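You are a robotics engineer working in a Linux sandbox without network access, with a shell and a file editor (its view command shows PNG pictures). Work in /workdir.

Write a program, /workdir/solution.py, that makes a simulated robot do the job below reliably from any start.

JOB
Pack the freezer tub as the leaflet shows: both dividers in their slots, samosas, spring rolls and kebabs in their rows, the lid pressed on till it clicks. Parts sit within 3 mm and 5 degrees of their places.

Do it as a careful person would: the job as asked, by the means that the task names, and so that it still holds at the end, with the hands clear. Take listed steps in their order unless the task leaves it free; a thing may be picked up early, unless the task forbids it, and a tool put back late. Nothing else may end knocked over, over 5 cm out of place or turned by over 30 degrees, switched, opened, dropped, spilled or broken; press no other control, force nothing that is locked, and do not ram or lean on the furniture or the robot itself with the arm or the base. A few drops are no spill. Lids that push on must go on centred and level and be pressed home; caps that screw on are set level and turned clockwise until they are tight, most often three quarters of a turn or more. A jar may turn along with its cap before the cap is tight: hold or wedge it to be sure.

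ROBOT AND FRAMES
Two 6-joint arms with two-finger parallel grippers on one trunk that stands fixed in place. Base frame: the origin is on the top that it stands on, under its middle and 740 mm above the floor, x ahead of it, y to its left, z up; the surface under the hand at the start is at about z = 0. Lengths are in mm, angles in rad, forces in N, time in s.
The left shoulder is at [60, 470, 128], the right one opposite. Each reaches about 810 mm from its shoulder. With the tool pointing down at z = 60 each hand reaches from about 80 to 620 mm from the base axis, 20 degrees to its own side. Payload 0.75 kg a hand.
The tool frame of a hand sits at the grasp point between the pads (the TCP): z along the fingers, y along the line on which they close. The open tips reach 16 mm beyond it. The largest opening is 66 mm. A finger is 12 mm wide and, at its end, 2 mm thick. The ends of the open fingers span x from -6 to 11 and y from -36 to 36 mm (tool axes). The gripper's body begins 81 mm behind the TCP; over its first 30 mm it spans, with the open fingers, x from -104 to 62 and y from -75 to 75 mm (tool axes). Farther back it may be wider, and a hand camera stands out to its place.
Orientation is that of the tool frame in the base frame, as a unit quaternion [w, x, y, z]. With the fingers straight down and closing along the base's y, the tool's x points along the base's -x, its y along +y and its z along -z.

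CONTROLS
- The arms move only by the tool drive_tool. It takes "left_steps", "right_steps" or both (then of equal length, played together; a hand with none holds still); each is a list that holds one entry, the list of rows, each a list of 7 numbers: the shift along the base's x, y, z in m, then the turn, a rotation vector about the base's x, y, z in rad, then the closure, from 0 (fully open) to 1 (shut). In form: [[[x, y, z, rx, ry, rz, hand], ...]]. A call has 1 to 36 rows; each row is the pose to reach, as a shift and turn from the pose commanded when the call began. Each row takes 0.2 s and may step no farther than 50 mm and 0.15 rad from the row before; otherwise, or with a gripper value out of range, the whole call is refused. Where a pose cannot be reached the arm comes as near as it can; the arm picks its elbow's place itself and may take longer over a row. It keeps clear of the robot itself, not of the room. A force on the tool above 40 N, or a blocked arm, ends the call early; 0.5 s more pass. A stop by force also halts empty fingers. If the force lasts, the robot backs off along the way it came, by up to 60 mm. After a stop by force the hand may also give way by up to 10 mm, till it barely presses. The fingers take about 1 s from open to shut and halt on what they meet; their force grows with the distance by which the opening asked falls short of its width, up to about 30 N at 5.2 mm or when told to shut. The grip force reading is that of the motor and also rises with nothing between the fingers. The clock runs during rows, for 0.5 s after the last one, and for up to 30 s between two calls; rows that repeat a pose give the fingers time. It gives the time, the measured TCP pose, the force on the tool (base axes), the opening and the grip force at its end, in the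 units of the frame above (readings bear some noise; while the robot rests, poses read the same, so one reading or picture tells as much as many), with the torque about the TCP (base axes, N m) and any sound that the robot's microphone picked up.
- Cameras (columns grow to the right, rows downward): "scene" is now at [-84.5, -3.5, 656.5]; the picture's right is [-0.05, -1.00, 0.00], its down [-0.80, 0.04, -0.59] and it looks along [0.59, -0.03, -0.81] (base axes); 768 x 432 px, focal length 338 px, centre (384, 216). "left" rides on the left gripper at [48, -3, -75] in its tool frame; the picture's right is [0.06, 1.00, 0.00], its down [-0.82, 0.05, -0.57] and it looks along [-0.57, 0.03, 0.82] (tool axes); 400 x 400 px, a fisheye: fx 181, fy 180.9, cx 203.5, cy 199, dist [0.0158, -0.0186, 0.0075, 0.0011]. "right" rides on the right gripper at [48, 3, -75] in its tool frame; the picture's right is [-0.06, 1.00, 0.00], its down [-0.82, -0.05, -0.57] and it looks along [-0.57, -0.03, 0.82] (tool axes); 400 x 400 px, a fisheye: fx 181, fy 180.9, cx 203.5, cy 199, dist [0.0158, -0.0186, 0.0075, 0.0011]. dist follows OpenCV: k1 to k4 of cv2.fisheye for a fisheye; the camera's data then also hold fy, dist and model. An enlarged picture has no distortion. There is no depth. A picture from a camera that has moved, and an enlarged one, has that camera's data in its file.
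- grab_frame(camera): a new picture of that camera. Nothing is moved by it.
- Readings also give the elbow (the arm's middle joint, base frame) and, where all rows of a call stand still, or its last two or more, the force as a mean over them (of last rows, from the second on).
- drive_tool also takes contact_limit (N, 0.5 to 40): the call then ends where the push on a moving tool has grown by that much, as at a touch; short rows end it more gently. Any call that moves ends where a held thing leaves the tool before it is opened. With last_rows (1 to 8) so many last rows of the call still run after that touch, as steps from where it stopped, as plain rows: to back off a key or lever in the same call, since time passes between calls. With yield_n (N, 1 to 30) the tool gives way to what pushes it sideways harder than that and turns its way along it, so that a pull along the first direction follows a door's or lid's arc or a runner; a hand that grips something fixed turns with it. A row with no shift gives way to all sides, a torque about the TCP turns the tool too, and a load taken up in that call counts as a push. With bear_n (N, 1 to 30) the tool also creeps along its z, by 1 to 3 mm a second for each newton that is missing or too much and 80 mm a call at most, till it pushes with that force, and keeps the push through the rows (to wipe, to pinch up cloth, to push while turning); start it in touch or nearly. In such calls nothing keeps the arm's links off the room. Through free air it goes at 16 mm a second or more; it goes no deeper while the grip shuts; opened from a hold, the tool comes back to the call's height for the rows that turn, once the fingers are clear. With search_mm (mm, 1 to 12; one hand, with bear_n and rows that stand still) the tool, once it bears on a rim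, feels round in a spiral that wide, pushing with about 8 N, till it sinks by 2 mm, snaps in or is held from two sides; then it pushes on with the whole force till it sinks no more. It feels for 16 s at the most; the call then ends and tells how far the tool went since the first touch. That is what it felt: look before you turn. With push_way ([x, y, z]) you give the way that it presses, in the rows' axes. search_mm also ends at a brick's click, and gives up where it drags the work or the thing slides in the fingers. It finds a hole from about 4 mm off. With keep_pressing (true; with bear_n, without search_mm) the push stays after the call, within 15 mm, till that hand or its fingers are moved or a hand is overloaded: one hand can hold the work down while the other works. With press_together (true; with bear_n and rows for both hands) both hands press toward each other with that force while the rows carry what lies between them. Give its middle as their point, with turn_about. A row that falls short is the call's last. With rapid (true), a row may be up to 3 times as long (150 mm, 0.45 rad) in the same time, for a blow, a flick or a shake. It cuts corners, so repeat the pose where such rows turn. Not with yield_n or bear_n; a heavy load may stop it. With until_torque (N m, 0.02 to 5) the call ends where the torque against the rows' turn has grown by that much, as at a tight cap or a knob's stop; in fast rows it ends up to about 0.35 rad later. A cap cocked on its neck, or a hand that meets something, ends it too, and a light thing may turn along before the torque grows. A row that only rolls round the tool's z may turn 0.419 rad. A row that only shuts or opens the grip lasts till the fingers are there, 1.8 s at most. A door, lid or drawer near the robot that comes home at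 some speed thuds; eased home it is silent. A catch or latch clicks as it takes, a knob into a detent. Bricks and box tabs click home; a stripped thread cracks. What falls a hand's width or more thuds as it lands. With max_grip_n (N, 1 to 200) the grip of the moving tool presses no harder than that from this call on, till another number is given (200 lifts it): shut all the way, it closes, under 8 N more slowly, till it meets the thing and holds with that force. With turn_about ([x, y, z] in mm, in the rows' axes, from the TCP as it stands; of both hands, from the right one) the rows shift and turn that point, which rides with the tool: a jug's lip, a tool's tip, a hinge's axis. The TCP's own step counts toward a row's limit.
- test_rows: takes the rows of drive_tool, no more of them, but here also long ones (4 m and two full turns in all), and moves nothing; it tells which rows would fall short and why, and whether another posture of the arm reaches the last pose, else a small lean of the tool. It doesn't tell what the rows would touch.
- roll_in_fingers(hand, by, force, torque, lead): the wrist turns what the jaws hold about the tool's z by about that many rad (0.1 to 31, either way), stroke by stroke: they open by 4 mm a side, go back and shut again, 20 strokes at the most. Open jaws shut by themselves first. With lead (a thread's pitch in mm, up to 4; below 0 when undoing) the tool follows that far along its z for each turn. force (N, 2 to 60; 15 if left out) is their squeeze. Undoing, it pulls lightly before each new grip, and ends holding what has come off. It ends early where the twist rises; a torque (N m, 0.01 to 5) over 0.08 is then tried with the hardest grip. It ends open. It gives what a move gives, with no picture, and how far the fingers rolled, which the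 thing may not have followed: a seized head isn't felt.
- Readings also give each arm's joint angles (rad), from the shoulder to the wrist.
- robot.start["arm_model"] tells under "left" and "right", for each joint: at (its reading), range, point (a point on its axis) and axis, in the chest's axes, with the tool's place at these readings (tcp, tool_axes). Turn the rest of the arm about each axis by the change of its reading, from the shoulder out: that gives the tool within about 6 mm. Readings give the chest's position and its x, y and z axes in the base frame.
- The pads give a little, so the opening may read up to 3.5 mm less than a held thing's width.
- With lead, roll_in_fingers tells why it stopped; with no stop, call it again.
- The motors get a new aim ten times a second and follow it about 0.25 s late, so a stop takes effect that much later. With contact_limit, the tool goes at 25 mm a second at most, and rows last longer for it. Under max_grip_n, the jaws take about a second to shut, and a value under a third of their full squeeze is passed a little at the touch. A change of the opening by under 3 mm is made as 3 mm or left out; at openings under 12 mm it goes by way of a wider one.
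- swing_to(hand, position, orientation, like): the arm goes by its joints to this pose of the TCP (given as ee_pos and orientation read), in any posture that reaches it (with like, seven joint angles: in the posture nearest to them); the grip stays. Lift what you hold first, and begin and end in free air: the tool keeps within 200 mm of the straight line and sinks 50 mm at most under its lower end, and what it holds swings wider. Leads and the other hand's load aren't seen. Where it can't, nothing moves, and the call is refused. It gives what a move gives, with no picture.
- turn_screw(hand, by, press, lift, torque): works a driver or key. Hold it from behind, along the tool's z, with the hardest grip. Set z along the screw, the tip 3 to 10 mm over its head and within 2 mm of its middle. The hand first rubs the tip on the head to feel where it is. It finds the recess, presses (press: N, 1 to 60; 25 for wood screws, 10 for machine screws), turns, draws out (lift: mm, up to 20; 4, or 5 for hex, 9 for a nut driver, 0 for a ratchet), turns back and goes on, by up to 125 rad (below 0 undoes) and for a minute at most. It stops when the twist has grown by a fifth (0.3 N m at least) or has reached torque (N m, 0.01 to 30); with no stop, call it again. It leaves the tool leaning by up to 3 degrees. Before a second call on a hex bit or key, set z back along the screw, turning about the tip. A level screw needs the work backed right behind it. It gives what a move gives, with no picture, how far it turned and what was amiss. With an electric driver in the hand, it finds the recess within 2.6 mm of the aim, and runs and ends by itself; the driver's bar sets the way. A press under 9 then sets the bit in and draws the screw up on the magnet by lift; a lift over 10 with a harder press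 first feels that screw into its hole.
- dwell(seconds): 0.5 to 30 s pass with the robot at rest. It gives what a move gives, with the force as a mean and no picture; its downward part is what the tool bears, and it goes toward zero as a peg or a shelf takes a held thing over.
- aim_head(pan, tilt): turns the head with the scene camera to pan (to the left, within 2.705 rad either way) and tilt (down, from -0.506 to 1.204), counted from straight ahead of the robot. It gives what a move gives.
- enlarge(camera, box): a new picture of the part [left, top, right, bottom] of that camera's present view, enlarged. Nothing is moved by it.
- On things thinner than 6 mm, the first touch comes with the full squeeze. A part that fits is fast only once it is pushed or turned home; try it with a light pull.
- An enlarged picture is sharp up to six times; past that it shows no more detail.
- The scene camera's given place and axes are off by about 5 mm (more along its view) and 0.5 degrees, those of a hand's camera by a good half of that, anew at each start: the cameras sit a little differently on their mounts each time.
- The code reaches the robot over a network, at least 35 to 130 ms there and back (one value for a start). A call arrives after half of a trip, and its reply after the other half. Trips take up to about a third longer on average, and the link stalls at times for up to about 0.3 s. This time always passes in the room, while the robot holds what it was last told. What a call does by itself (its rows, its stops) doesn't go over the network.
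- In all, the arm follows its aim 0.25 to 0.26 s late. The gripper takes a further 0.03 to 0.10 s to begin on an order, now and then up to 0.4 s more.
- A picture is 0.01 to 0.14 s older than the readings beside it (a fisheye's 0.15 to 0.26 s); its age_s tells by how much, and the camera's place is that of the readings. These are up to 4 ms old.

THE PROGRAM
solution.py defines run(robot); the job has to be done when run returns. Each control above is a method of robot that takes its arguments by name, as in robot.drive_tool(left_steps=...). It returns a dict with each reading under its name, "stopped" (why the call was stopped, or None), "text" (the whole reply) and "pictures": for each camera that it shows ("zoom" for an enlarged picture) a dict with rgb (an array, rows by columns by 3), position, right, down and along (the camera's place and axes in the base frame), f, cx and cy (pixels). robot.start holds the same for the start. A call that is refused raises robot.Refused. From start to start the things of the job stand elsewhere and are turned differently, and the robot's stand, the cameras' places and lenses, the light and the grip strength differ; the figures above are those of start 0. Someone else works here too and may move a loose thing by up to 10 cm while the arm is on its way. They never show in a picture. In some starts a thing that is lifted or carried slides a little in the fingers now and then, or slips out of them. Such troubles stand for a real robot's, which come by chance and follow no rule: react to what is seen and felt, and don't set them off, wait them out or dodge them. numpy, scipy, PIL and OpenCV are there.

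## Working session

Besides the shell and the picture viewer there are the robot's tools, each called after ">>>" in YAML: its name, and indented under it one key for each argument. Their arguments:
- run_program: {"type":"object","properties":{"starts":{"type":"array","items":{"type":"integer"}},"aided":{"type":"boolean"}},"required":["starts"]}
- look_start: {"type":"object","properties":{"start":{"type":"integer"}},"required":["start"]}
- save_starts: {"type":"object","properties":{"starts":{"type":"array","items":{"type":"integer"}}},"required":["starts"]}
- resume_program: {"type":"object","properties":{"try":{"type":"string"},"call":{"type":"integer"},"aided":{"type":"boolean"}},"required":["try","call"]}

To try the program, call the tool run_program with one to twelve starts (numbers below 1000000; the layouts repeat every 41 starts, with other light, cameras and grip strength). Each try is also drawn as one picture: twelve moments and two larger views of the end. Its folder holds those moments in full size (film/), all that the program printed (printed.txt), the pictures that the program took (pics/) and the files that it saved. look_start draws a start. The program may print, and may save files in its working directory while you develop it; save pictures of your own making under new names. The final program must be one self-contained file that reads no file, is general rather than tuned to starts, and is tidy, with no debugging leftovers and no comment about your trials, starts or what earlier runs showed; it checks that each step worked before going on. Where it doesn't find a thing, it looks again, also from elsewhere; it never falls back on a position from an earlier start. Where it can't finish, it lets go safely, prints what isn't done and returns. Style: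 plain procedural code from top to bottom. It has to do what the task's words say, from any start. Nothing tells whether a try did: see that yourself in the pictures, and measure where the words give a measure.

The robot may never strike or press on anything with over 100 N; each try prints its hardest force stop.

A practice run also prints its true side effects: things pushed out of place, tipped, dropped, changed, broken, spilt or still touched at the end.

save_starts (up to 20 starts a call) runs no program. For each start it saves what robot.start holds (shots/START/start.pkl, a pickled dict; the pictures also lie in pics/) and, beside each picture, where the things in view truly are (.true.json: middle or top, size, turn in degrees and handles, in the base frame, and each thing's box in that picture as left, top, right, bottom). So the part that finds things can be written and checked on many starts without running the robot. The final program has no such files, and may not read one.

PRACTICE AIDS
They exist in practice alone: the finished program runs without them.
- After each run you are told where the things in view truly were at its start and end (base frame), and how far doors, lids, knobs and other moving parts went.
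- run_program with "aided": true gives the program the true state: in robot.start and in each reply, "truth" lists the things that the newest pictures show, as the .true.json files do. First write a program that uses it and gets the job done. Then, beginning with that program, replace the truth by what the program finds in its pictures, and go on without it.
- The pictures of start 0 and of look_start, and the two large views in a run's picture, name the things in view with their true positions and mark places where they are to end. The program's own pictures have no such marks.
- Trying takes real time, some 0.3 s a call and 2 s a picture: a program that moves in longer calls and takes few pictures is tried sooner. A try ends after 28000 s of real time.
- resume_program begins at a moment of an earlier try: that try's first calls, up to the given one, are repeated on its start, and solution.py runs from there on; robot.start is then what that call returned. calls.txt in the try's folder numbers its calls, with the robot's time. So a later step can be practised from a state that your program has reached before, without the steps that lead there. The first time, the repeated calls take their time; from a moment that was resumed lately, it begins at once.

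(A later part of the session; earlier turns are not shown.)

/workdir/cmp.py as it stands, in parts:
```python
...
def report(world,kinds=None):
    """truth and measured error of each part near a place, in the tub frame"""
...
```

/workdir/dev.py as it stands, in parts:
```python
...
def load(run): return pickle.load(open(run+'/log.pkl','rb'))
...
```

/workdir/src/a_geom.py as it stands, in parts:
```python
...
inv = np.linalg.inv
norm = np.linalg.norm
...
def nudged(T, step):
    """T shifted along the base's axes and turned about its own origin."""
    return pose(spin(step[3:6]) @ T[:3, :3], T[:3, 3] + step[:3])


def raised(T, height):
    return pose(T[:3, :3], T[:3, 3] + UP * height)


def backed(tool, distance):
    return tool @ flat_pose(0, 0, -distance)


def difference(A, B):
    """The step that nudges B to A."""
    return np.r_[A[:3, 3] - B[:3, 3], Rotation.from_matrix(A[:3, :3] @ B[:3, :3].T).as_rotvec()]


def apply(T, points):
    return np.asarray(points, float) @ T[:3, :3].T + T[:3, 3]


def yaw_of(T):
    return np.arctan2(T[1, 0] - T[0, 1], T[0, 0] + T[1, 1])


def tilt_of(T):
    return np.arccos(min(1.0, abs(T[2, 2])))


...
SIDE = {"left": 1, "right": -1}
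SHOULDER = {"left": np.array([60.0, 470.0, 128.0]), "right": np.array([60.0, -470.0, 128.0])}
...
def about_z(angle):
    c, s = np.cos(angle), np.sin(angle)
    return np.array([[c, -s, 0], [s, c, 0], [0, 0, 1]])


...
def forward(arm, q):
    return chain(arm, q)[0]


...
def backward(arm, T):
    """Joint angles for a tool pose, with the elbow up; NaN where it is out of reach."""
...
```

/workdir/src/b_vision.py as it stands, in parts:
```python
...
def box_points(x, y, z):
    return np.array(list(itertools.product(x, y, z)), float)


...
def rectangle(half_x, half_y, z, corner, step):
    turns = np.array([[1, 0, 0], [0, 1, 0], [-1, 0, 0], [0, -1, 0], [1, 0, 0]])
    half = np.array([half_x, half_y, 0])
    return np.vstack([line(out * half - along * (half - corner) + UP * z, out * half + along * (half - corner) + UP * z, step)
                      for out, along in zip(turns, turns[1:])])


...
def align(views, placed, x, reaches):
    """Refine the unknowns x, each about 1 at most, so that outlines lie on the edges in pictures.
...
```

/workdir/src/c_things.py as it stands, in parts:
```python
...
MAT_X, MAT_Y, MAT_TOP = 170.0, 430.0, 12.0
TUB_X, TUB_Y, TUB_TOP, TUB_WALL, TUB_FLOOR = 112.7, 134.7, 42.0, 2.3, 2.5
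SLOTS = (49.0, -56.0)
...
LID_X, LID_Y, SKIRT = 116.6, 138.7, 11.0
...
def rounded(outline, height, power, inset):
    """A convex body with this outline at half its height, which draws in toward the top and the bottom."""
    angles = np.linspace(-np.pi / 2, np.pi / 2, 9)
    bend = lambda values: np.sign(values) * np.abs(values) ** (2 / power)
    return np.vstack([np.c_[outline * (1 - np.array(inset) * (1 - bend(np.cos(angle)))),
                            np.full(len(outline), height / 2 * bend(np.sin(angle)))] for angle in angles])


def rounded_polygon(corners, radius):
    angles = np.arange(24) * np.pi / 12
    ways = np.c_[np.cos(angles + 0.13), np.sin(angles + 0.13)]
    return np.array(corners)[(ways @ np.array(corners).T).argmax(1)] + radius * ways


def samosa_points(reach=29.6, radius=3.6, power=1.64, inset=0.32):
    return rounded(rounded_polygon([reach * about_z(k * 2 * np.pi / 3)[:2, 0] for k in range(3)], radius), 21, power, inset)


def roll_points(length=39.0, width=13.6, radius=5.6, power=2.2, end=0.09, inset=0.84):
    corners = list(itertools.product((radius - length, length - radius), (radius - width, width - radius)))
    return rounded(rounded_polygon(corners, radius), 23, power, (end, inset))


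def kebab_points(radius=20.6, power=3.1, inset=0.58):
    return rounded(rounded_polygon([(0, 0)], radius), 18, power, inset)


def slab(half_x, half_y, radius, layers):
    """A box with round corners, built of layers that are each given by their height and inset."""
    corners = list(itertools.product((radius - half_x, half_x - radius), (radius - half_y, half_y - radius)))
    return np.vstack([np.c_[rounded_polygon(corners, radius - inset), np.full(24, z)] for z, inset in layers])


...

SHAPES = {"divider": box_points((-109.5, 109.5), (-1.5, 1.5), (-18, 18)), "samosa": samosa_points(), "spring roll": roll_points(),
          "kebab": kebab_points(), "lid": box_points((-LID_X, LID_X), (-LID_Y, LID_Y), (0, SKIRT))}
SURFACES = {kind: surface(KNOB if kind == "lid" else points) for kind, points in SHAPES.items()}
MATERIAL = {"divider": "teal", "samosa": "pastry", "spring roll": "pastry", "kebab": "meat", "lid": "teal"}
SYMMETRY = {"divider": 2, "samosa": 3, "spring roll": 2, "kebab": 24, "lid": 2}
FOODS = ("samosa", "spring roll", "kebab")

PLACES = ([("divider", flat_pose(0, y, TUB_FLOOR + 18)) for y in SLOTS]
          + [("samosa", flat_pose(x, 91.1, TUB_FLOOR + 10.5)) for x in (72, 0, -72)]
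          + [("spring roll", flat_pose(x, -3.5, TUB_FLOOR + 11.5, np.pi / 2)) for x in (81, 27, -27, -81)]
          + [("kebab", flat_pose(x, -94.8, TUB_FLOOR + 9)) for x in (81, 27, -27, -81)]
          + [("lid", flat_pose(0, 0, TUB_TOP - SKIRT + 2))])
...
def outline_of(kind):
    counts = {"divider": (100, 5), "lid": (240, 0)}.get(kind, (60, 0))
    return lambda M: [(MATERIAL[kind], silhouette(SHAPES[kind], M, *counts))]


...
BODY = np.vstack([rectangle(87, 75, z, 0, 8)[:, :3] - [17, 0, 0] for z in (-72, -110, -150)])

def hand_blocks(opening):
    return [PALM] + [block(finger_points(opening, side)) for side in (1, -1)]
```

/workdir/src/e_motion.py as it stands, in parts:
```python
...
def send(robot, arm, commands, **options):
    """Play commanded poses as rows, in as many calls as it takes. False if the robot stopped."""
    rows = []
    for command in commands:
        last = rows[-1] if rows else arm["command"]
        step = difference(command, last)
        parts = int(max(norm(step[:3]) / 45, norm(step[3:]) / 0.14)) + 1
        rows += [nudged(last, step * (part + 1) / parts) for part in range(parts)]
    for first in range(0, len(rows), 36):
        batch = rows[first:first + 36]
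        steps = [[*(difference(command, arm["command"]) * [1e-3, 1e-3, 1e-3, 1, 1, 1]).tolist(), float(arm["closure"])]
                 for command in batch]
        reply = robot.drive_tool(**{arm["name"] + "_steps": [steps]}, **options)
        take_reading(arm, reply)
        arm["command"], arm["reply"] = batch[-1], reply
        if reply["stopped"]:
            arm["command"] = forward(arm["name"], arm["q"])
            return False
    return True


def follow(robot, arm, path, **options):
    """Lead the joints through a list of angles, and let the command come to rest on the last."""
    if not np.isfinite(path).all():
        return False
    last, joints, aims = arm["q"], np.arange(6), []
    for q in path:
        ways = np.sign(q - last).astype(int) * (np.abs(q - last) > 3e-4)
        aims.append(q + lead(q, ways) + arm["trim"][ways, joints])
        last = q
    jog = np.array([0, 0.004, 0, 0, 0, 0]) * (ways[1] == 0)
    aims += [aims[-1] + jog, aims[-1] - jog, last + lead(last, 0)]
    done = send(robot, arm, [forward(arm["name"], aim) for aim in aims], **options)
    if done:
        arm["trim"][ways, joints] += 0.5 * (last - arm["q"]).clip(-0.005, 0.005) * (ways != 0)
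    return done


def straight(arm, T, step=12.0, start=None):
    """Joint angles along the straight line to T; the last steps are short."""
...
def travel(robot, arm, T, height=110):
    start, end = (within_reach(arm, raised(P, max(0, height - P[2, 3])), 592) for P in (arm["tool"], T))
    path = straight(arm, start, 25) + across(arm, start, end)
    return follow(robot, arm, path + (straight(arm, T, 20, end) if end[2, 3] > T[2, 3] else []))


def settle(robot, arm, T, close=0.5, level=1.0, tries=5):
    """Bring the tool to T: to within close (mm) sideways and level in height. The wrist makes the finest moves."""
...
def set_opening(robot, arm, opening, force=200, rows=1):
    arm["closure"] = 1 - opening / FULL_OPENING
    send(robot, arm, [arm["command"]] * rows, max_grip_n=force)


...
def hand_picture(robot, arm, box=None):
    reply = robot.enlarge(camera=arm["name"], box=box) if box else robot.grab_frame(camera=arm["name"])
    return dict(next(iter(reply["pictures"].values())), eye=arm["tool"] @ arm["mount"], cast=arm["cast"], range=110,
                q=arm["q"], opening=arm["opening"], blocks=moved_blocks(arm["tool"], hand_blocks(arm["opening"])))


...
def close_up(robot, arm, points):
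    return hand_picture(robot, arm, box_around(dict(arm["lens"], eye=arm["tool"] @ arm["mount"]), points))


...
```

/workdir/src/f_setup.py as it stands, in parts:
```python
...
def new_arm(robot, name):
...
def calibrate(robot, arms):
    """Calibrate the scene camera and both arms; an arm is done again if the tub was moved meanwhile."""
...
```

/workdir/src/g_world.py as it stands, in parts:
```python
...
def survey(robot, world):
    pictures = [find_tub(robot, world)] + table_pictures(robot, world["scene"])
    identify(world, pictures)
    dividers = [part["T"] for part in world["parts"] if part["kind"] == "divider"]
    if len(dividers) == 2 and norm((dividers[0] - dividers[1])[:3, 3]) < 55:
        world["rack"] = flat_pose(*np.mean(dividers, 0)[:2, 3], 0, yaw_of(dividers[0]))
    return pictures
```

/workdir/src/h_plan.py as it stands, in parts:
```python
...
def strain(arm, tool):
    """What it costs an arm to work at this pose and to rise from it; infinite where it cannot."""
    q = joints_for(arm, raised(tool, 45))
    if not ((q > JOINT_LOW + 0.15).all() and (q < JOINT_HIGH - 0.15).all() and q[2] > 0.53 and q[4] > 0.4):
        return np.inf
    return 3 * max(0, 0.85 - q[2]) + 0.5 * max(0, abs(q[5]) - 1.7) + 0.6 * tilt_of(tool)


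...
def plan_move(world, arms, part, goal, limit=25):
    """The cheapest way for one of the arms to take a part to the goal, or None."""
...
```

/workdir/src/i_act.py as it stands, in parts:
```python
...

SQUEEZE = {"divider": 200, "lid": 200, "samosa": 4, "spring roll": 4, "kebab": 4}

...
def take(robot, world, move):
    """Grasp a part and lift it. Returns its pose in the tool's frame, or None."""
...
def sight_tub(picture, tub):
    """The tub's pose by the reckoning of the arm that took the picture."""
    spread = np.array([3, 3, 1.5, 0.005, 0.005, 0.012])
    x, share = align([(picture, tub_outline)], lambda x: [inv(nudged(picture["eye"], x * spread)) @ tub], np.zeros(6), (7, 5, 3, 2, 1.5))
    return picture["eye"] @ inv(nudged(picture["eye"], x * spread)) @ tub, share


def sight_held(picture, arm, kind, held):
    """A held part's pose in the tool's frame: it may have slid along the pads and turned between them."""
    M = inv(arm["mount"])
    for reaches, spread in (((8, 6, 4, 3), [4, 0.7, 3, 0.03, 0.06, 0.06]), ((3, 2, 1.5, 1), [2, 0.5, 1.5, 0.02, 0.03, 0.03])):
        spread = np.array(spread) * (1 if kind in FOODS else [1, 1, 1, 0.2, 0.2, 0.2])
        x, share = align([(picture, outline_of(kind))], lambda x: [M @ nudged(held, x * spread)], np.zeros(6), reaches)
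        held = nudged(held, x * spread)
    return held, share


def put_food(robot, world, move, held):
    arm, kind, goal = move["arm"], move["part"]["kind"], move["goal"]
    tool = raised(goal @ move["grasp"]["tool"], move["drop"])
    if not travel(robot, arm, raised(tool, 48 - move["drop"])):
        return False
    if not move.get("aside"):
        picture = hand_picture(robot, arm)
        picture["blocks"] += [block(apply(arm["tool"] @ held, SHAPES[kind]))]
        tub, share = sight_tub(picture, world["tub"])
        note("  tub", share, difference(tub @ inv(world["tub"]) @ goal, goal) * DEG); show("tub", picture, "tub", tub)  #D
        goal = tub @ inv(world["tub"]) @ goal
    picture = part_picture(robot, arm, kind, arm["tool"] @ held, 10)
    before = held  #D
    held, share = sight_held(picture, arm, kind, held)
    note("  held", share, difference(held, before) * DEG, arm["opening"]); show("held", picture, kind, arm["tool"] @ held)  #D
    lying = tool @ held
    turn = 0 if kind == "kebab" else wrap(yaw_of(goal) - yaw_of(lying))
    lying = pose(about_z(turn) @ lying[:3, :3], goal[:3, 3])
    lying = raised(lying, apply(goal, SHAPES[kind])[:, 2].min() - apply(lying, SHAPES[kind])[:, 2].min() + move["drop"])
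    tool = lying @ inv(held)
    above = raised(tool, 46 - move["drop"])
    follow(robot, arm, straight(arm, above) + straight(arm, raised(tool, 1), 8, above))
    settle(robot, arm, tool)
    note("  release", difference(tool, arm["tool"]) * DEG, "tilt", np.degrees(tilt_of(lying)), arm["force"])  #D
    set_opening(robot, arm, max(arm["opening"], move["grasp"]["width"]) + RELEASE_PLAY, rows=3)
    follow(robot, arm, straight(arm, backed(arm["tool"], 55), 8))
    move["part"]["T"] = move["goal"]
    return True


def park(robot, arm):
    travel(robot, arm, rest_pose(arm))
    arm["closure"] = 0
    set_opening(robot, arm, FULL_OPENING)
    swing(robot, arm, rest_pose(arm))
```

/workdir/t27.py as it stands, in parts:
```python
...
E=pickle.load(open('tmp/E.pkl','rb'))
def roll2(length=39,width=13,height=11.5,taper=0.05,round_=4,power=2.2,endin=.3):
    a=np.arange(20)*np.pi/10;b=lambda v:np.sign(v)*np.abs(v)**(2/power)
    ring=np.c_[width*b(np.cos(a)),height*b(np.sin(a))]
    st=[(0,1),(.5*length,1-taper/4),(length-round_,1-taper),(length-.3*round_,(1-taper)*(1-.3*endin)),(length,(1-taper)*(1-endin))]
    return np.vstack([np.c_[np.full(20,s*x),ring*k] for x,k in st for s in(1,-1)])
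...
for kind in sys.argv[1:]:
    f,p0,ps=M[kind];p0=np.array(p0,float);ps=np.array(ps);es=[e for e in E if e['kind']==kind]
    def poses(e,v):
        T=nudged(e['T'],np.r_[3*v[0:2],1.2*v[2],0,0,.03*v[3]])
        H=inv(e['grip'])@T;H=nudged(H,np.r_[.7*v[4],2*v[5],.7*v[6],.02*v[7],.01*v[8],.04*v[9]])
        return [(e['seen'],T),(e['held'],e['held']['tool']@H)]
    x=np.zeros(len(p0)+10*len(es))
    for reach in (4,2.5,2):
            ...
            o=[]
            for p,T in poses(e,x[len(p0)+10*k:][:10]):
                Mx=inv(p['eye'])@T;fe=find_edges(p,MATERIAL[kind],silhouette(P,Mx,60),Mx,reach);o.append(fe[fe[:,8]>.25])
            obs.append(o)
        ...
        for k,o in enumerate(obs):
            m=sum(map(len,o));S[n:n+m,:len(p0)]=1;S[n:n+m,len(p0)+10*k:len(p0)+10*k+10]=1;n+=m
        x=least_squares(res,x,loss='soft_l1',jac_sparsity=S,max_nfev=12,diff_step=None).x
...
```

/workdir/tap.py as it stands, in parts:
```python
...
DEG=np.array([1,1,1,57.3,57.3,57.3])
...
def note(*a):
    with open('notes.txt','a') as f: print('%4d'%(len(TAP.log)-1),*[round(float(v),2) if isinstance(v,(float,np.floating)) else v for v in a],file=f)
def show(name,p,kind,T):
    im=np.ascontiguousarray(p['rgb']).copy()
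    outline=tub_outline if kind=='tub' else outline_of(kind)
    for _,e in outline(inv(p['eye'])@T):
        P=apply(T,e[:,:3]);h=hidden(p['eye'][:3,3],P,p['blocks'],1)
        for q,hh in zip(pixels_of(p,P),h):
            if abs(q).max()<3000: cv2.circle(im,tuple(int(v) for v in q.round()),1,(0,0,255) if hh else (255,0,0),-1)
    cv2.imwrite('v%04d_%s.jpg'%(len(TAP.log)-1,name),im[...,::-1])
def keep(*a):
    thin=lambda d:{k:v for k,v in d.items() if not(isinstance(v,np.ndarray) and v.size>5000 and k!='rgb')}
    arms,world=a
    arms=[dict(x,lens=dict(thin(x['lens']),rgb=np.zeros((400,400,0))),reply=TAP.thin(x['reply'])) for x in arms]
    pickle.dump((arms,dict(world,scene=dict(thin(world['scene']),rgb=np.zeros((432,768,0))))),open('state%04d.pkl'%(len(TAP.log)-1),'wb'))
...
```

View /workdir/tmp/a.png

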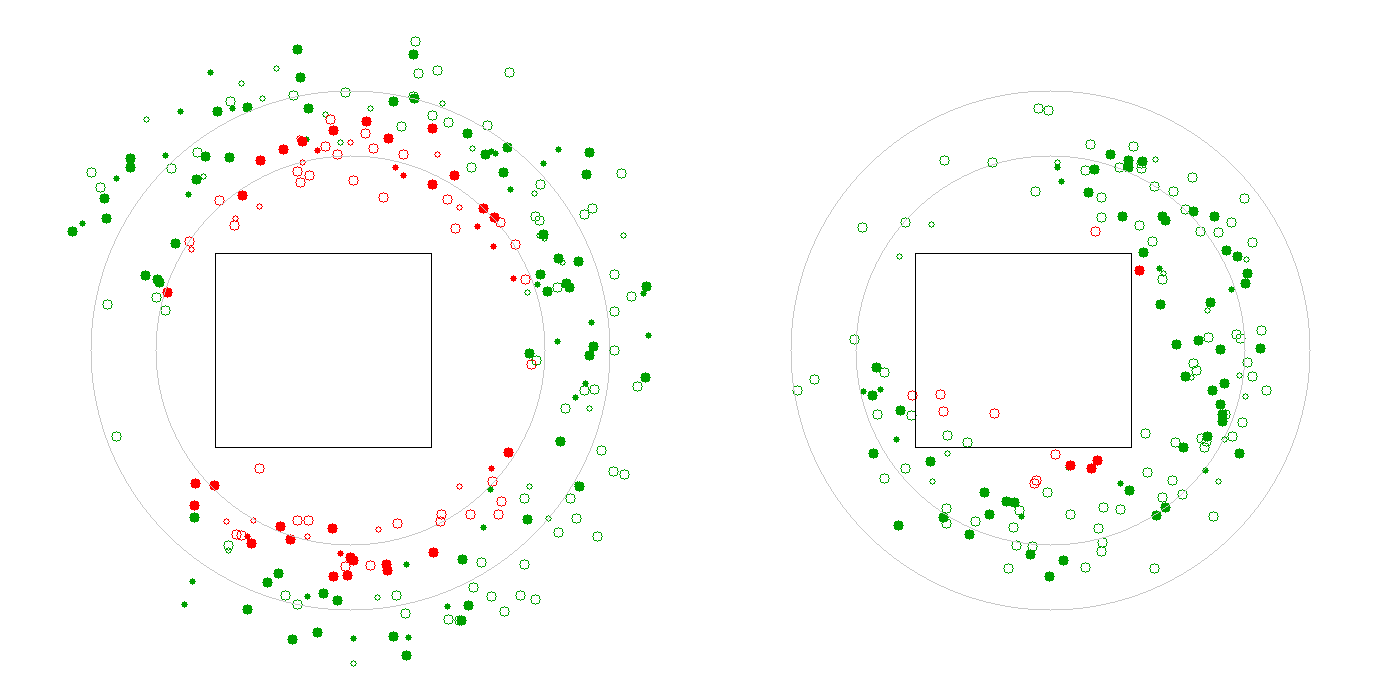

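```bash
cd /workdir && cat > t29.py <<'EOF'
from dev import *
import re,collections
D=pickle.load(open('runs/017_start0/rows.pkl','rb'))
J=[(T,n,t) for T,n,t in D if 'at the shoulder' in t]
print(J[0][2][:400])
print(collections.Counter(re.findall(r'joint \d',t)[0] for T,n,t in J if re.findall(r'joint \d',t)))
for T,n,t in J[:60:5]: print(backward('left',T),T[:3,3],n,t[24:60],re.findall(r'short by [\d.]+ mm and [\d.]+',t)[:1])
D=[d for d in D if 'at the shoulder' not in d[2]]
bad=np.array(['meet' in t for T,n,t in D]);Ts=np.array([T for T,n,t in D]);sh=norm(Ts[:,:2,3]-[60,470],axis=1)<245
for name,sel,c in(('shoulder',sh,[60,470]),('mast',~sh,[0,0])):
    res=[]
    for x0,x1,hy,zs in itertools.product((-20,-35,-50,-70,-104),(20,35,50,62),(65,75,85),((-80,),(-80,-110),(-80,-150),(-80,-200))):
        B=np.vstack([rectangle((x1-x0)/2,hy,z,0,8)[:,:3]+[(x0+x1)/2,0,0] for z in zs])
        d=np.array([norm(apply(T,B)[:,:2]-c,axis=1).min() for T in Ts[sel]])
        th=np.sort(d[bad[sel]])[-1];res.append(((d[~bad[sel]]<th).sum(),round(th),x0,x1,hy,zs))
    print(name,sorted(res)[:5])
    d=np.array([norm(apply(T,BODY)[:,:2]-c,axis=1).min() for T in Ts[sel]]);print(np.sort(d[bad[sel]])[-5:],(d[~bad[sel]]<d[bad[sel]].max()).sum())
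EOF
python t29.py
```

```text
left hand would fall short: row 7, 8, 9 (row 7: joint 6 at its end (1 is at the shoulder); short by 9.0 mm and 0.908 rad; another posture of the arm reaches the last pose)
Counter({'joint 6': 88})
[-1.24 -0.28  2.47  0.    0.96  2.27] [131.82 262.88  60.  ] 9 rt: row 7, 8, 9 (row 7: joint 6 at i ['short by 9.0 mm and 0.908']
[-1.23 -0.54  2.93  0.74  0.81  2.62] [190.33 392.54  22.  ] 10 rt: row 6, 7, 8, 9, 10 (row 6: joint ['short by 4.0 mm and 0.541']
[-1.38  0.27  1.8   0.08  0.97  2.64] [152.86  57.25  60.  ] 9 rt: row 6, 7, 8, 9 (row 6: joint 6 a ['short by 15.0 mm and 1.187']
[-1.48  0.34  1.7  -0.07  0.89  1.86] [91.7   4.84 60.  ] 10 rt: row 8, 9, 10 (row 8: joint 6 at  ['short by 17.0 mm and 1.326']
[-1.36  0.43  1.7   0.    1.02  1.82] [152.77  45.65  18.  ] 9 rt: row 8, 9 (row 8: joint 6 at its  ['short by 19.0 mm and 1.396']
[-0.86 -0.15  2.52  0.    0.77  2.45] [205.98 301.38  18.  ] 8 rt: row 7, 8 (row 7: joint 6 at its  ['short by 9.0 mm and 0.75']
[-1.46  0.56  1.43 -0.11  0.98  2.69] [ 96.59 -47.33  34.  ] 10 rt: row 7, 8, 9, 10 (row 7: joint 6  ['short by 14.0 mm and 0.977']
[-1.44  0.23  1.86 -0.04  1.11  2.31] [102.73  95.99  60.  ] 10 rt: row 7, 8, 9, 10 (row 7: joint 6  ['short by 15.0 mm and 1.292']
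[-1.54  0.72  1.14  0.25  1.31  1.82] [122.24 -55.96  34.  ] 10 rt: row 8, 9, 10 (row 8: joint 6 at  ['short by 19.0 mm and 1.414']
[-1.38  0.2   1.89  0.    1.05  1.83] [131.23  98.04  60.  ] 9 rt: row 8, 9 (row 8: joint 6 at its  ['short by 18.0 mm and 1.379']
[-1.4   0.36  1.74  0.    1.03  1.79] [130.49  55.1   34.  ] 9 rt: row 8, 9 (row 8: joint 6 at its  ['short by 19.0 mm and 1.431']
[-1.5  -0.44  2.73  0.31  0.8   2.26] [115.99 306.23  34.  ] 10 rt: row 7, 8, 9, 10 (row 7: joint 6  ['short by 8.0 mm and 0.942']
shoulder [(np.int64(40), 105, -35, 50, 75, (-80, -110)), (np.int64(40), 121, -20, 35, 65, (-80, -110)), (np.int64(42), 91, -50, 62, 85, (-80, -150)), (np.int64(42), 94, -50, 62, 85, (-80, -110)), (np.int64(42), 121, -20, 35, 65, (-80, -150))]
[ 94.54  95.64  98.55  99.47 100.49] 71
mast [(np.int64(8), 34, -70, 35, 75, (-80, -110)), (np.int64(8), 36, -70, 35, 65, (-80, -110)), (np.int64(9), 39, -70, 35, 65, (-80,)), (np.int64(10), 21, -70, 50, 75, (-80, -200)), (np.int64(10), 34, -70, 35, 65, (-80, -150))]
[15.09 16.72 19.75 21.7  22.56] 20
```

```bash
cd /workdir && cat > ed.py <<'EOF'
def sub(f,a,b,n=1):
    f='/workdir/src/'+f if not f.startswith('/') else f
    s=open(f).read();assert s.count(a)==n,(f,a,s.count(a));open(f,'w').write(s.replace(a,b))
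def cut(f,a,b,new):
    """replace from the start of a up to (not including) b"""
    f='/workdir/src/'+f if not f.startswith('/') else f
    s=open(f).read();assert s.count(a)==1,(f,a,s.count(a));i=s.index(a);j=s.index(b,i+1) if b else len(s);open(f,'w').write(s[:i]+new+s[j:])
EOF
python - <<'EOF'
s=open('/workdir/t27.py').read()
s=s.replace("10*len(es)","11*len(es)").replace("10*k:][:10]","11*k:][:11]").replace("10*k:len(p0)+10*k+10","11*k:len(p0)+11*k+11")
s=s.replace("e['held']['tool']@H)]","e['held']['tool']@np.diag([1,1+.1*v[10],1,1])@H)]")
s=s.replace("def roll2(","def roll3(length,width,radius,power,end,inset,height):\n    corners = list(itertools.product((radius - length, length - radius), (radius - width, width - radius)))\n    return rounded(rounded_polygon(corners, radius), height, power, (end, inset))\ndef roll2(")
s=s.replace("M={","M={'spring roll ':(roll3,[39,13.4,5.6,2.2,.09,.84,23],[1,1,2,.5,.05,.2,1]),").replace("e['kind']==kind","e['kind']==kind.strip()").replace("MATERIAL[kind]","MATERIAL[kind.strip()]")
open('/workdir/t27.py','w').write(s)
EOF
python t27.py 'spring roll' 'spring roll ' samosa kebab | cut -c1-130
```

```text
spring roll [38.77 13.4  11.3   0.    3.44  2.49  0.33]
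t2 23.9 rms 0.41 0.18 mean -0.14 0.01 [-0.1  0.1  0.1  0.2  1.  -0.1  0.1 -0.1  0.1 -0.8 -1.2]
t2 24.3 rms 0.26 0.19 mean -0.16 0.02 [-0.   0.1  0.1  0.1  0.5  0.1 -1.   0.  -0.6 -0.  -0.8]
t2 24.4 rms 0.36 0.39 mean 0.06 -0.04 [ 0.  -0.1 -0.8 -0.   1.   0.3  0.9 -0.   0.5 -0.  -0.9]
t2 23.8 rms 0.22 0.24 mean -0.15 -0.01 [ 0.1  0.  -0.9 -0.1  0.1  0.3 -0.7 -0.  -0.  -0.  -1.1]
t8 22.9 rms 0.34 0.19 mean 0.04 -0.04 [-0.  -0.   0.7 -0.  -0.1  0.1  0.5 -0.   0.2  0.  -1.6]
t8 22.9 rms 0.18 0.35 mean 0.07 -0.03 [ 0.2  0.1 -0.1  0.1 -0.3  0.6  0.6 -0.5  0.6 -0.9 -1.5]
t8 24.4 rms 0.19 0.17 mean -0.0 -0.01 [ 0.1 -0.1  0.8  0.   0.3 -0.3 -0.2 -0.1 -0.4 -0.2 -0.8]
t8 22.9 rms 0.34 0.33 mean -0.01 -0.0 [ 0.   0.   0.1 -0.   0.  -0.  -0.  -0.   0.   0.1 -1.5]
t0 24.8 rms 0.56 0.32 mean 0.12 -0.01 [-0.   0.1  0.6 -0.1  0.3  0.1 -0.3 -0.  -0.2  0.1 -1.1]
t0 24.8 rms 0.22 0.25 mean 0.15 -0.07 [-0.  -0.1  0.9  0.  -0.4 -0.3  0.6  0.   0.5  0.  -0.9]
spring roll  [39.17 13.46  5.34  2.47  0.08  0.88 21.93]
t2 23.9 rms 0.38 0.26 mean -0.11 0.0 [-0.   0.1  0.1  0.1  0.9 -0.   0.1 -0.1  0.1 -0.8 -1.2]
t2 24.3 rms 0.34 0.33 mean -0.15 0.02 [-0.   0.1  0.2  0.1  0.3  0.1 -0.8  0.  -0.4 -0.1 -0.8]
t2 24.4 rms 0.36 0.3 mean 0.07 -0.04 [ 0.  -0.1 -0.7  0.   1.2  0.3  0.8 -0.1  0.5  0.1 -0.9]
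t2 23.8 rms 0.24 0.31 mean -0.15 0.0 [ 0.  -0.  -0.9 -0.   0.1  0.4 -0.7  0.1 -0.1  0.  -1.1]
t8 22.9 rms 0.43 0.19 mean 0.03 -0.04 [-0.  -0.   0.6 -0.  -0.1  0.1  0.4 -0.   0.3  0.1 -1.5]
t8 22.9 rms 0.19 0.22 mean 0.06 -0.06 [ 0.1  0.   0.1  0.  -0.3  0.6  0.5 -0.3  0.7 -1.  -1.6]
t8 24.4 rms 0.2 0.26 mean -0.0 -0.01 [ 0.  -0.   0.9 -0.   0.3 -0.3 -0.2 -0.1 -0.4 -0.3 -0.8]
t8 22.9 rms 0.35 0.29 mean 0.02 -0.03 [-0.   0.1  0.1  0.   0.1 -0.  -0.1 -0.   0.2  0.1 -1.5]
t0 24.8 rms 0.69 0.26 mean 0.01 0.03 [ 0.1  0.2  0.4  0.   0.8  0.2 -0.5 -0.  -0.3  0.2 -1.1]
t0 24.8 rms 0.26 0.26 mean 0.14 -0.05 [-0.  -0.1  0.9  0.  -0.3 -0.3  0.6  0.   0.6  0.  -0.9]
samosa [29.7   3.96  1.76  0.49 21.  ]
t2 49.7 rms 0.27 0.22 mean -0.03 0.03 [ 0.2 -0.   0.4  0.1  0.1  0.2 -0.4  0.  -0.1 -0.  -0.4]
t2 50.6 rms 0.3 0.28 mean 0.05 -0.06 [ 0.1 -0.3 -0.3 -0.  -0.  -0.2  0.7 -1.   0.4  0.2 -0.4]
t2 49.6 rms 0.26 0.2 mean -0.04 0.02 [ 0.2 -0.2  0.3  0.   0.1 -0.  -0.3 -0.  -0.1  0.1 -0.4]
t8 49.6 rms 0.4 0.33 mean -0.09 0.05 [-0.6 -0.1 -0.1  0.2  0.8  0.6 -0.2  0.7  0.1 -0.  -0.3]
t8 50.0 rms 0.27 0.21 mean -0.0 0.01 [ 0.3 -0.1  0.5 -0.  -0.1 -0.4 -0.3 -0.1 -0.1 -0.1 -0.5]
t8 50.0 rms 0.3 0.24 mean -0.02 0.02 [ 0.3  0.   0.8  0.  -0.  -0.1 -0.7 -0.1 -0.1 -0.  -0.4]
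t0 50.5 rms 0.26 0.18 mean -0.03 0.02 [ 0.1 -0.2  0.3  0.1  0.2  0.4 -0.3  0.4  0.1 -0.1 -0.3]
kebab [20.65  2.75  0.37 17.92]
t2 38.9 rms 0.31 0.22 mean -0.01 -0.06 [ 0.   0.4 -0.8  0.  -0.4 -0.   0.3 -0.1  0.3  0.1 -0.3]
t2 38.7 rms 0.27 0.44 mean 0.02 -0.02 [ 0.1  0.  -0.5 -0.1  0.7 -0.1  0.8  0.   0.1  0.1 -0.1]
t2 38.9 rms 0.28 0.17 mean -0.03 0.01 [ 0.2  0.2 -0.   0.2 -0.3  0.3 -0.2  0.2 -0.  -0.3  0.1]
t2 38.9 rms 0.43 0.28 mean -0.08 0.03 [ 0.2  0.1 -0.1  0.   0.3 -0.3 -0.1  0.1 -0.1 -0.1 -0.2]
t8 38.9 rms 0.38 0.32 mean 0.06 -0.04 [-0.   0.   0.6  0.1 -0.2 -0.1  0.1 -0.   0.  -0.1 -0.2]
t8 38.9 rms 0.31 0.28 mean -0.03 0.02 [ 0.1  0.1  0.3 -0.2 -0.4 -0.2 -0.4  0.2 -0.1 -0.3 -0.2]
t8 39.2 rms 0.38 0.33 mean -0.09 0.05 [ 0.2  0.3  0.1 -0.1 -0.2  0.3 -0.5  0.3 -0.2 -0.3 -0. ]
t8 38.1 rms 0.42 0.48 mean 0.08 -0.05 [ 0.1  0.1  1.7 -0.2  0.3  0.1  0.3  0.  -0.   0.2 -0.4]
t0 39.2 rms 0.39 0.46 mean 0.0 -0.06 [ 0.1 -0.  -0.   0.1  0.2 -0.   0.2 -0.1 -0.  -0.1 -0.3]
t0 39.2 rms 0.32 0.29 mean -0.01 -0.0 [ 0.4  0.   0.6  0.  -0.8 -0.2 -0.4  0.1 -0.  -0.1 -0.4]
t0 38.9 rms 0.22 0.25 mean 0.02 0.02 [ 0.3  0.1  1.2 -0.1  0.3 -0.  -0.1  0.1 -0.1 -0.  -0.1]
t0 38.6 rms 0.25 0.3 mean 0.0 0.03 [ 0.1  0.   0.6  0.3 -0.3 -0.1 -0.3 -0.  -0.1 -0.2 -0.2]
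```

```bash
cd /workdir && python - <<'EOF'
from ed import *
sub('c_things.py','42.0, 2.3, 2.5','42.0, 2.3, 4.0')
cut('c_things.py','def samosa_points','def slab(','')
sub('c_things.py','''SHAPES = {"divider": box_points((-109.5, 109.5), (-1.5, 1.5), (-18, 18)), "samosa": samosa_points(), "spring roll": roll_points(),
          "kebab": kebab_points(), "lid": box_points((-LID_X, LID_X), (-LID_Y, LID_Y), (0, SKIRT))}''','''SHAPES = {
    "divider": box_points((-109.5, 109.5), (-1.5, 1.5), (-18, 18)),
    "samosa": rounded(rounded_polygon([29.7 * about_z(k * 2 * np.pi / 3)[:2, 0] for k in range(3)], 3.95), 21, 1.75, 0.49),
    "spring roll": rounded(rounded_polygon(list(itertools.product((-33.8, 33.8), (-8.1, 8.1))), 5.35), 22.6, 2.45, (0.08, 0.88)),
    "kebab": rounded(rounded_polygon([(0, 0)], 20.65), 18, 2.75, 0.37),
    "lid": box_points((-LID_X, LID_X), (-LID_Y, LID_Y), (0, SKIRT)),
}''')
sub('c_things.py','''

def hand_blocks''','''RAIL = np.vstack([rectangle(43, 75, z, 0, 8)[:, :3] + [7, 0, 0] for z in (-80, -110)])


def hand_blocks''')
sub('e_motion.py','''False if the robot stopped."""''','''False if the robot stopped or fell short."""''')
sub('e_motion.py','range(0, len(rows), 36)','range(0, len(rows), 20)')
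sub('e_motion.py','rows[first:first + 36]','rows[first:first + 20]')
sub('e_motion.py','''            arm["command"] = forward(arm["name"], arm["q"])
            return False
''','''            arm["command"] = forward(arm["name"], arm["q"])
        if reply["stopped"] or "out of reach" in reply["text"]:
            note("   SHORT", [v for k, v in reply.items() if "reach" in k])  #D
            return False
''')
sub('e_motion.py','''    if done:
        arm["trim"][ways, joints] += 0.5 * (last - arm["q"]).clip(-0.005, 0.005) * (ways != 0)
''','''    if done and np.abs(last - arm["q"]).max() < 0.015:
        arm["trim"][ways, joints] += 0.5 * (last - arm["q"]).clip(-0.005, 0.005) * (ways != 0)
        arm["trim"] = arm["trim"].clip(-0.008, 0.008)
''')
sub('h_plan.py','''    return 3 * max(0, 0.85 - q[2]) + 0.5 * max(0, abs(q[5]) - 1.7) + 0.6 * tilt_of(tool)''','''    rail = apply(raised(forward(arm["name"], q), -45), RAIL)
    to_shoulder = norm((rail - SHOULDER[arm["name"]])[:, :2], axis=1).min()
    return 3 * max(0, 0.85 - q[2]) + 0.5 * max(0, abs(q[5]) - 1.7) + 0.6 * tilt_of(tool) + 0.6 * max(0, 114 - to_shoulder)''')
cut('i_act.py','def sight_held','def put_food','''def sight_held(picture, arm, kind, held):
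    """A held part's pose in the tool's frame: it may have slid along the pads, and a food is squashed between them."""
    squash = min(1.0, (arm["opening"] + 0.5) / np.ptp(apply(held, SHAPES[kind])[:, 1])) if kind in FOODS else 1.0
    for reaches, spread in (((8, 6, 4, 3), [3, 0.5, 2, 0.02, 0.04, 0.04]), ((3, 2, 1.5, 1), [1.5, 0.5, 1, 0.01, 0.02, 0.03])):
        spread = np.array(spread) * (1 if kind in FOODS else [1, 1, 1, 0.3, 0.3, 0.3])
        x, share = align([(picture, outline_of(kind))],
                         lambda x: [inv(arm["mount"]) @ np.diag([1, squash + 0.03 * x[6] * (kind in FOODS), 1, 1]) @ nudged(held, x[:6] * spread)],
                         np.zeros(7), reaches)
        held = nudged(held, x[:6] * spread)
    return held, share


''')
sub('i_act.py','"samosa": 4, "spring roll": 4, "kebab": 4','"samosa": 3, "spring roll": 3, "kebab": 3')
EOF
cat > x9.py <<'EOF'
def tr(name): 
    t=[o for o in TAP.truth if o['name']==name];return [(o['centre'],o['yaw'],o['tilt']) for o in t]
def run(robot):
    arms=[new_arm(robot,n) for n in SIDE]
    world=calibrate(robot,arms)
    survey(robot,world);keep(arms,world)
    for kind,place in PLACES[:2]:
        goal=world['tub']@place
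        moves=[m for m in (plan_move(world,arms,p,goal) for p in world['parts'] if p['kind']==kind and not p.get('done')) if m]
        move=min(moves,key=lambda m:m['cost']);arm=move['arm'];g=move['grasp'];goal=move['goal']
        note(kind,place[:2,3],arm['name'],'from',move['start'][:3,3],'cost',move['cost'],'lean',np.degrees(tilt_of(g['tool'])),np.degrees(yaw_of(goal)))
        held=take(robot,world,move)
        if held is None: return
        tool=goal@g['tool']
        travel(robot,arm,raised(tool,50),125)
        keep(arms,world)
        for h in (50,41):
            picture=hand_picture(robot,arm)
            tub,share=sight_tub(picture,world['tub']);g2=tub@inv(world['tub'])@goal
            note('  tub',share,difference(g2,goal)*DEG);show('tub',picture,'tub',tub)
            before=held;held,share=sight_held(picture,arm,kind,held)
            note('  held',share,difference(held,before)*DEG,arm['opening']);show('held',picture,kind,arm['tool']@held)
            tool=g2@inv(held)
            follow(robot,arm,straight(arm,raised(tool,41)));settle(robot,arm,raised(tool,41),.4)
            note('  hover',difference(raised(tool,41),arm['tool'])*DEG,tr('teal divider'))
        keep(arms,world)
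        for x in (-105,105): cv2.imwrite('end%d_%d.png'%(len(TAP.log),x),close_up(robot,arm,apply(g2,box_points((x-15,x+15),(-15,15),(10,45))))['rgb'][...,::-1])
        for h in (33,25,12,0,-3):
            ok=follow(robot,arm,straight(arm,raised(tool,h),4))
            note('  down',h,difference(raised(tool,h),arm['tool'])*DEG,arm['force'],tr('teal divider'),tr('freezer tub'))
            if not ok: break
        set_opening(robot,arm,14,rows=3)
        follow(robot,arm,straight(arm,backed(arm['tool'],55),8))
        move['part'].update(done=True,T=goal)
        park(robot,arm);survey(robot,world);keep(arms,world);report(world)
EOF
./build.sh cmp.py x9.py tap.py
```

```text
(no output)
```

>>> run_program:
  starts: [0,4,10]
  aided: true

```text
start 0: the program ran to its end; ended at 187 s after 111 calls; force stops 0; side effects: none; picture: runs/018_start0/film.png
truly, at the start (base frame, mm): freezer tub middle [402.0, -8.0, 33.0], turned -90.0 degrees; teal divider middle [245.0, -8.0, 38.0], turned -90.0 degrees; teal divider middle [205.0, -8.0, 38.0], turned -90.0 degrees; samosa middle [146.0, 318.0, 11.0], turned -133.0 degrees; samosa middle [397.0, 280.0, 23.0], turned -31.0 degrees; samosa middle [534.0, 360.0, 14.0], turned 36.0 degrees; spring roll middle [435.0, 380.0, 24.0], turned -87.0 degrees; spring roll middle [355.0, 393.0, 24.0], turned -88.0 degrees; spring roll middle [153.0, 148.0, 12.0], turned -115.0 degrees; spring roll middle [306.0, 267.0, 24.0], turned -93.0 degrees; kebab middle [465.0, 187.0, 21.0], turned -90.0 degrees; kebab middle [385.0, 187.0, 21.0], turned -20.0 degrees; kebab middle [155.0, 63.0, 9.0], turned 179.0 degrees; kebab middle [237.0, 274.0, 21.0], turned -31.0 degrees; clear lid middle [378.0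, -304.0, 27.0], turned 0.0 degrees; yellow napkin middle [386.0, -594.0, 18.0], its own corners [[355.0, -617.0, 1.0], [272.0, -558.0, 13.0], [461.0, -622.0, 18.0], [483.0, -660.0, 1.0]], 20% lying open
truly, at the end (base frame, mm): freezer tub middle [403.0, -9.0, 33.0], turned -90.0 degrees; teal divider middle [403.0, 40.0, 34.0], turned 0.0 degrees; teal divider middle [205.0, -8.0, 38.0], turned -90.0 degrees; samosa middle [146.0, 318.0, 11.0], turned -133.0 degrees; samosa middle [397.0, 280.0, 23.0], turned -32.0 degrees; samosa middle [534.0, 360.0, 14.0], turned 36.0 degrees; spring roll middle [435.0, 380.0, 24.0], turned -87.0 degrees; spring roll middle [355.0, 393.0, 24.0], turned -88.0 degrees; spring roll middle [153.0, 148.0, 12.0], turned -115.0 degrees; spring roll middle [306.0, 267.0, 24.0], turned -93.0 degrees; kebab middle [465.0, 187.0, 21.0], turned -90.0 degrees; kebab middle [385.0, 187.0, 21.0], turned -20.0 degrees; kebab middle [155.0, 63.0, 9.0], turned 179.0 degrees; kebab middle [237.0, 274.0, 21.0], turned -31.0 degrees; clear lid middle [378.0, -304.0, 27.0], turned 0.0 degrees; white divider holder middle [225.0, -8.0, 22.0], turned -90.0 degrees
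calls 112 pics 44 cpu 9

start 4: the program ran to its end; ended at 241 s after 144 calls; force stops 0; side effects: none; picture: runs/018_start4/film.png
truly, at the start (base frame, mm): freezer tub middle [402.0, -58.0, 33.0], turned -90.0 degrees; teal divider middle [245.0, -58.0, 38.0], turned -90.0 degrees; teal divider middle [205.0, -58.0, 38.0], turned -90.0 degrees; samosa middle [126.0, 314.0, 11.0], turned -37.0 degrees; samosa middle [353.0, 223.0, 23.0], turned -102.0 degrees; samosa middle [453.0, 226.0, 23.0], turned -86.0 degrees; spring roll middle [396.0, 335.0, 24.0], turned 143.0 degrees; spring roll middle [538.0, 255.0, 19.0], turned 55.0 degrees; spring roll middle [272.0, 359.0, 24.0], turned -91.0 degrees; spring roll middle [288.0, 154.0, 24.0], turned 180.0 degrees; kebab middle [454.0, 136.0, 21.0], turned 93.0 degrees; kebab middle [385.0, 137.0, 21.0], turned -20.0 degrees; kebab middle [155.0, 209.0, 9.0], turned -139.0 degrees; kebab middle [199.0, 101.0, 21.0], turned -63.0 degrees; clear lid middle [350.0, -350.0, 27.0], turned 0.0 degrees; yellow napkin middle [386.0, -644.0, 18.0], its own corners [[355.0, -667.0, 1.0], [272.0, -608.0, 13.0], [461.0, -672.0, 18.0], [483.0, -710.0, 1.0]], 20% lying open
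truly, at the end (base frame, mm): freezer tub middle [403.0, -57.0, 33.0], turned -90.0 degrees; teal divider middle [402.0, -8.0, 34.0], turned -180.0 degrees; teal divider middle [402.0, -108.0, 58.0], turned 179.0 degrees; samosa middle [126.0, 314.0, 11.0], turned -37.0 degrees; samosa middle [353.0, 223.0, 23.0], turned -102.0 degrees; samosa middle [453.0, 226.0, 23.0], turned -86.0 degrees; spring roll middle [396.0, 335.0, 24.0], turned 143.0 degrees; spring roll middle [535.0, 258.0, 19.0], turned 56.0 degrees; spring roll middle [272.0, 359.0, 24.0], turned -91.0 degrees; spring roll middle [288.0, 154.0, 24.0], turned 180.0 degrees; kebab middle [454.0, 136.0, 21.0], turned 93.0 degrees; kebab middle [385.0, 137.0, 21.0], turned -20.0 degrees; kebab middle [155.0, 209.0, 9.0], turned -139.0 degrees; kebab middle [199.0, 101.0, 21.0], turned -63.0 degrees; clear lid middle [350.0, -350.0, 27.0], turned 0.0 degrees; yellow napkin middle [386.0, -644.0, 18.0], its own corners [[355.0, -667.0, 1.0], [272.0, -608.0, 13.0], [461.0, -672.0, 18.0], [483.0, -710.0, 1.0]], 20% lying open
calls 145 pics 51 cpu 10

start 10: the program ran to its end; ended at 248 s after 148 calls; force stops 0; side effects: none; picture: runs/018_start10/film.png
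truly, at the start (base frame, mm): freezer tub middle [402.0, -108.0, 33.0], turned -90.0 degrees; teal divider middle [245.0, -108.0, 38.0], turned -90.0 degrees; teal divider middle [205.0, -108.0, 38.0], turned -90.0 degrees; samosa middle [223.0, 153.0, 23.0], turned -154.0 degrees; samosa middle [541.0, 222.0, 12.0], turned -176.0 degrees; samosa middle [535.0, 308.0, 13.0], turned -11.0 degrees; spring roll middle [436.0, 177.0, 24.0], turned -176.0 degrees; spring roll middle [364.0, 262.0, 24.0], turned 177.0 degrees; spring roll middle [270.0, 260.0, 24.0], turned 25.0 degrees; spring roll middle [172.0, 252.0, 21.0], turned 135.0 degrees; kebab middle [465.0, 117.0, 21.0], turned 91.0 degrees; kebab middle [359.0, 101.0, 21.0], turned 106.0 degrees; kebab middle [201.0, 49.0, 21.0], turned 130.0 degrees; kebab middle [136.0, -78.0, 9.0], turned -103.0 degrees; clear lid middle [350.0, -436.0, 27.0], turned -104.0 degrees; yellow napkin middle [386.0, -694.0, 18.0], its own corners [[355.0, -717.0, 1.0], [272.0, -658.0, 13.0], [461.0, -722.0, 18.0], [483.0, -760.0, 1.0]], 20% lying open
truly, at the end (base frame, mm): freezer tub middle [403.0, -107.0, 33.0], turned -90.0 degrees; teal divider middle [403.0, -58.0, 34.0], turned -180.0 degrees; teal divider middle [407.0, -163.0, 53.0], turned 180.0 degrees; samosa middle [223.0, 153.0, 23.0], turned -154.0 degrees; samosa middle [541.0, 222.0, 12.0], turned -176.0 degrees; samosa middle [535.0, 308.0, 13.0], turned -10.0 degrees; spring roll middle [436.0, 177.0, 24.0], turned -176.0 degrees; spring roll middle [364.0, 262.0, 24.0], turned 177.0 degrees; spring roll middle [270.0, 260.0, 24.0], turned 25.0 degrees; spring roll middle [172.0, 252.0, 21.0], turned 134.0 degrees; kebab middle [465.0, 117.0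, 21.0], turned 91.0 degrees; kebab middle [359.0, 101.0, 21.0], turned 106.0 degrees; kebab middle [201.0, 49.0, 21.0], turned 130.0 degrees; kebab middle [136.0, -78.0, 9.0], turned -103.0 degrees; clear lid middle [350.0, -436.0, 27.0], turned -104.0 degrees; yellow napkin middle [386.0, -694.0, 18.0], its own corners [[355.0, -717.0, 1.0], [272.0, -658.0, 13.0], [461.0, -722.0, 18.0], [483.0, -760.0, 1.0]], 20% lying open
calls 149 pics 51 cpu 13
```

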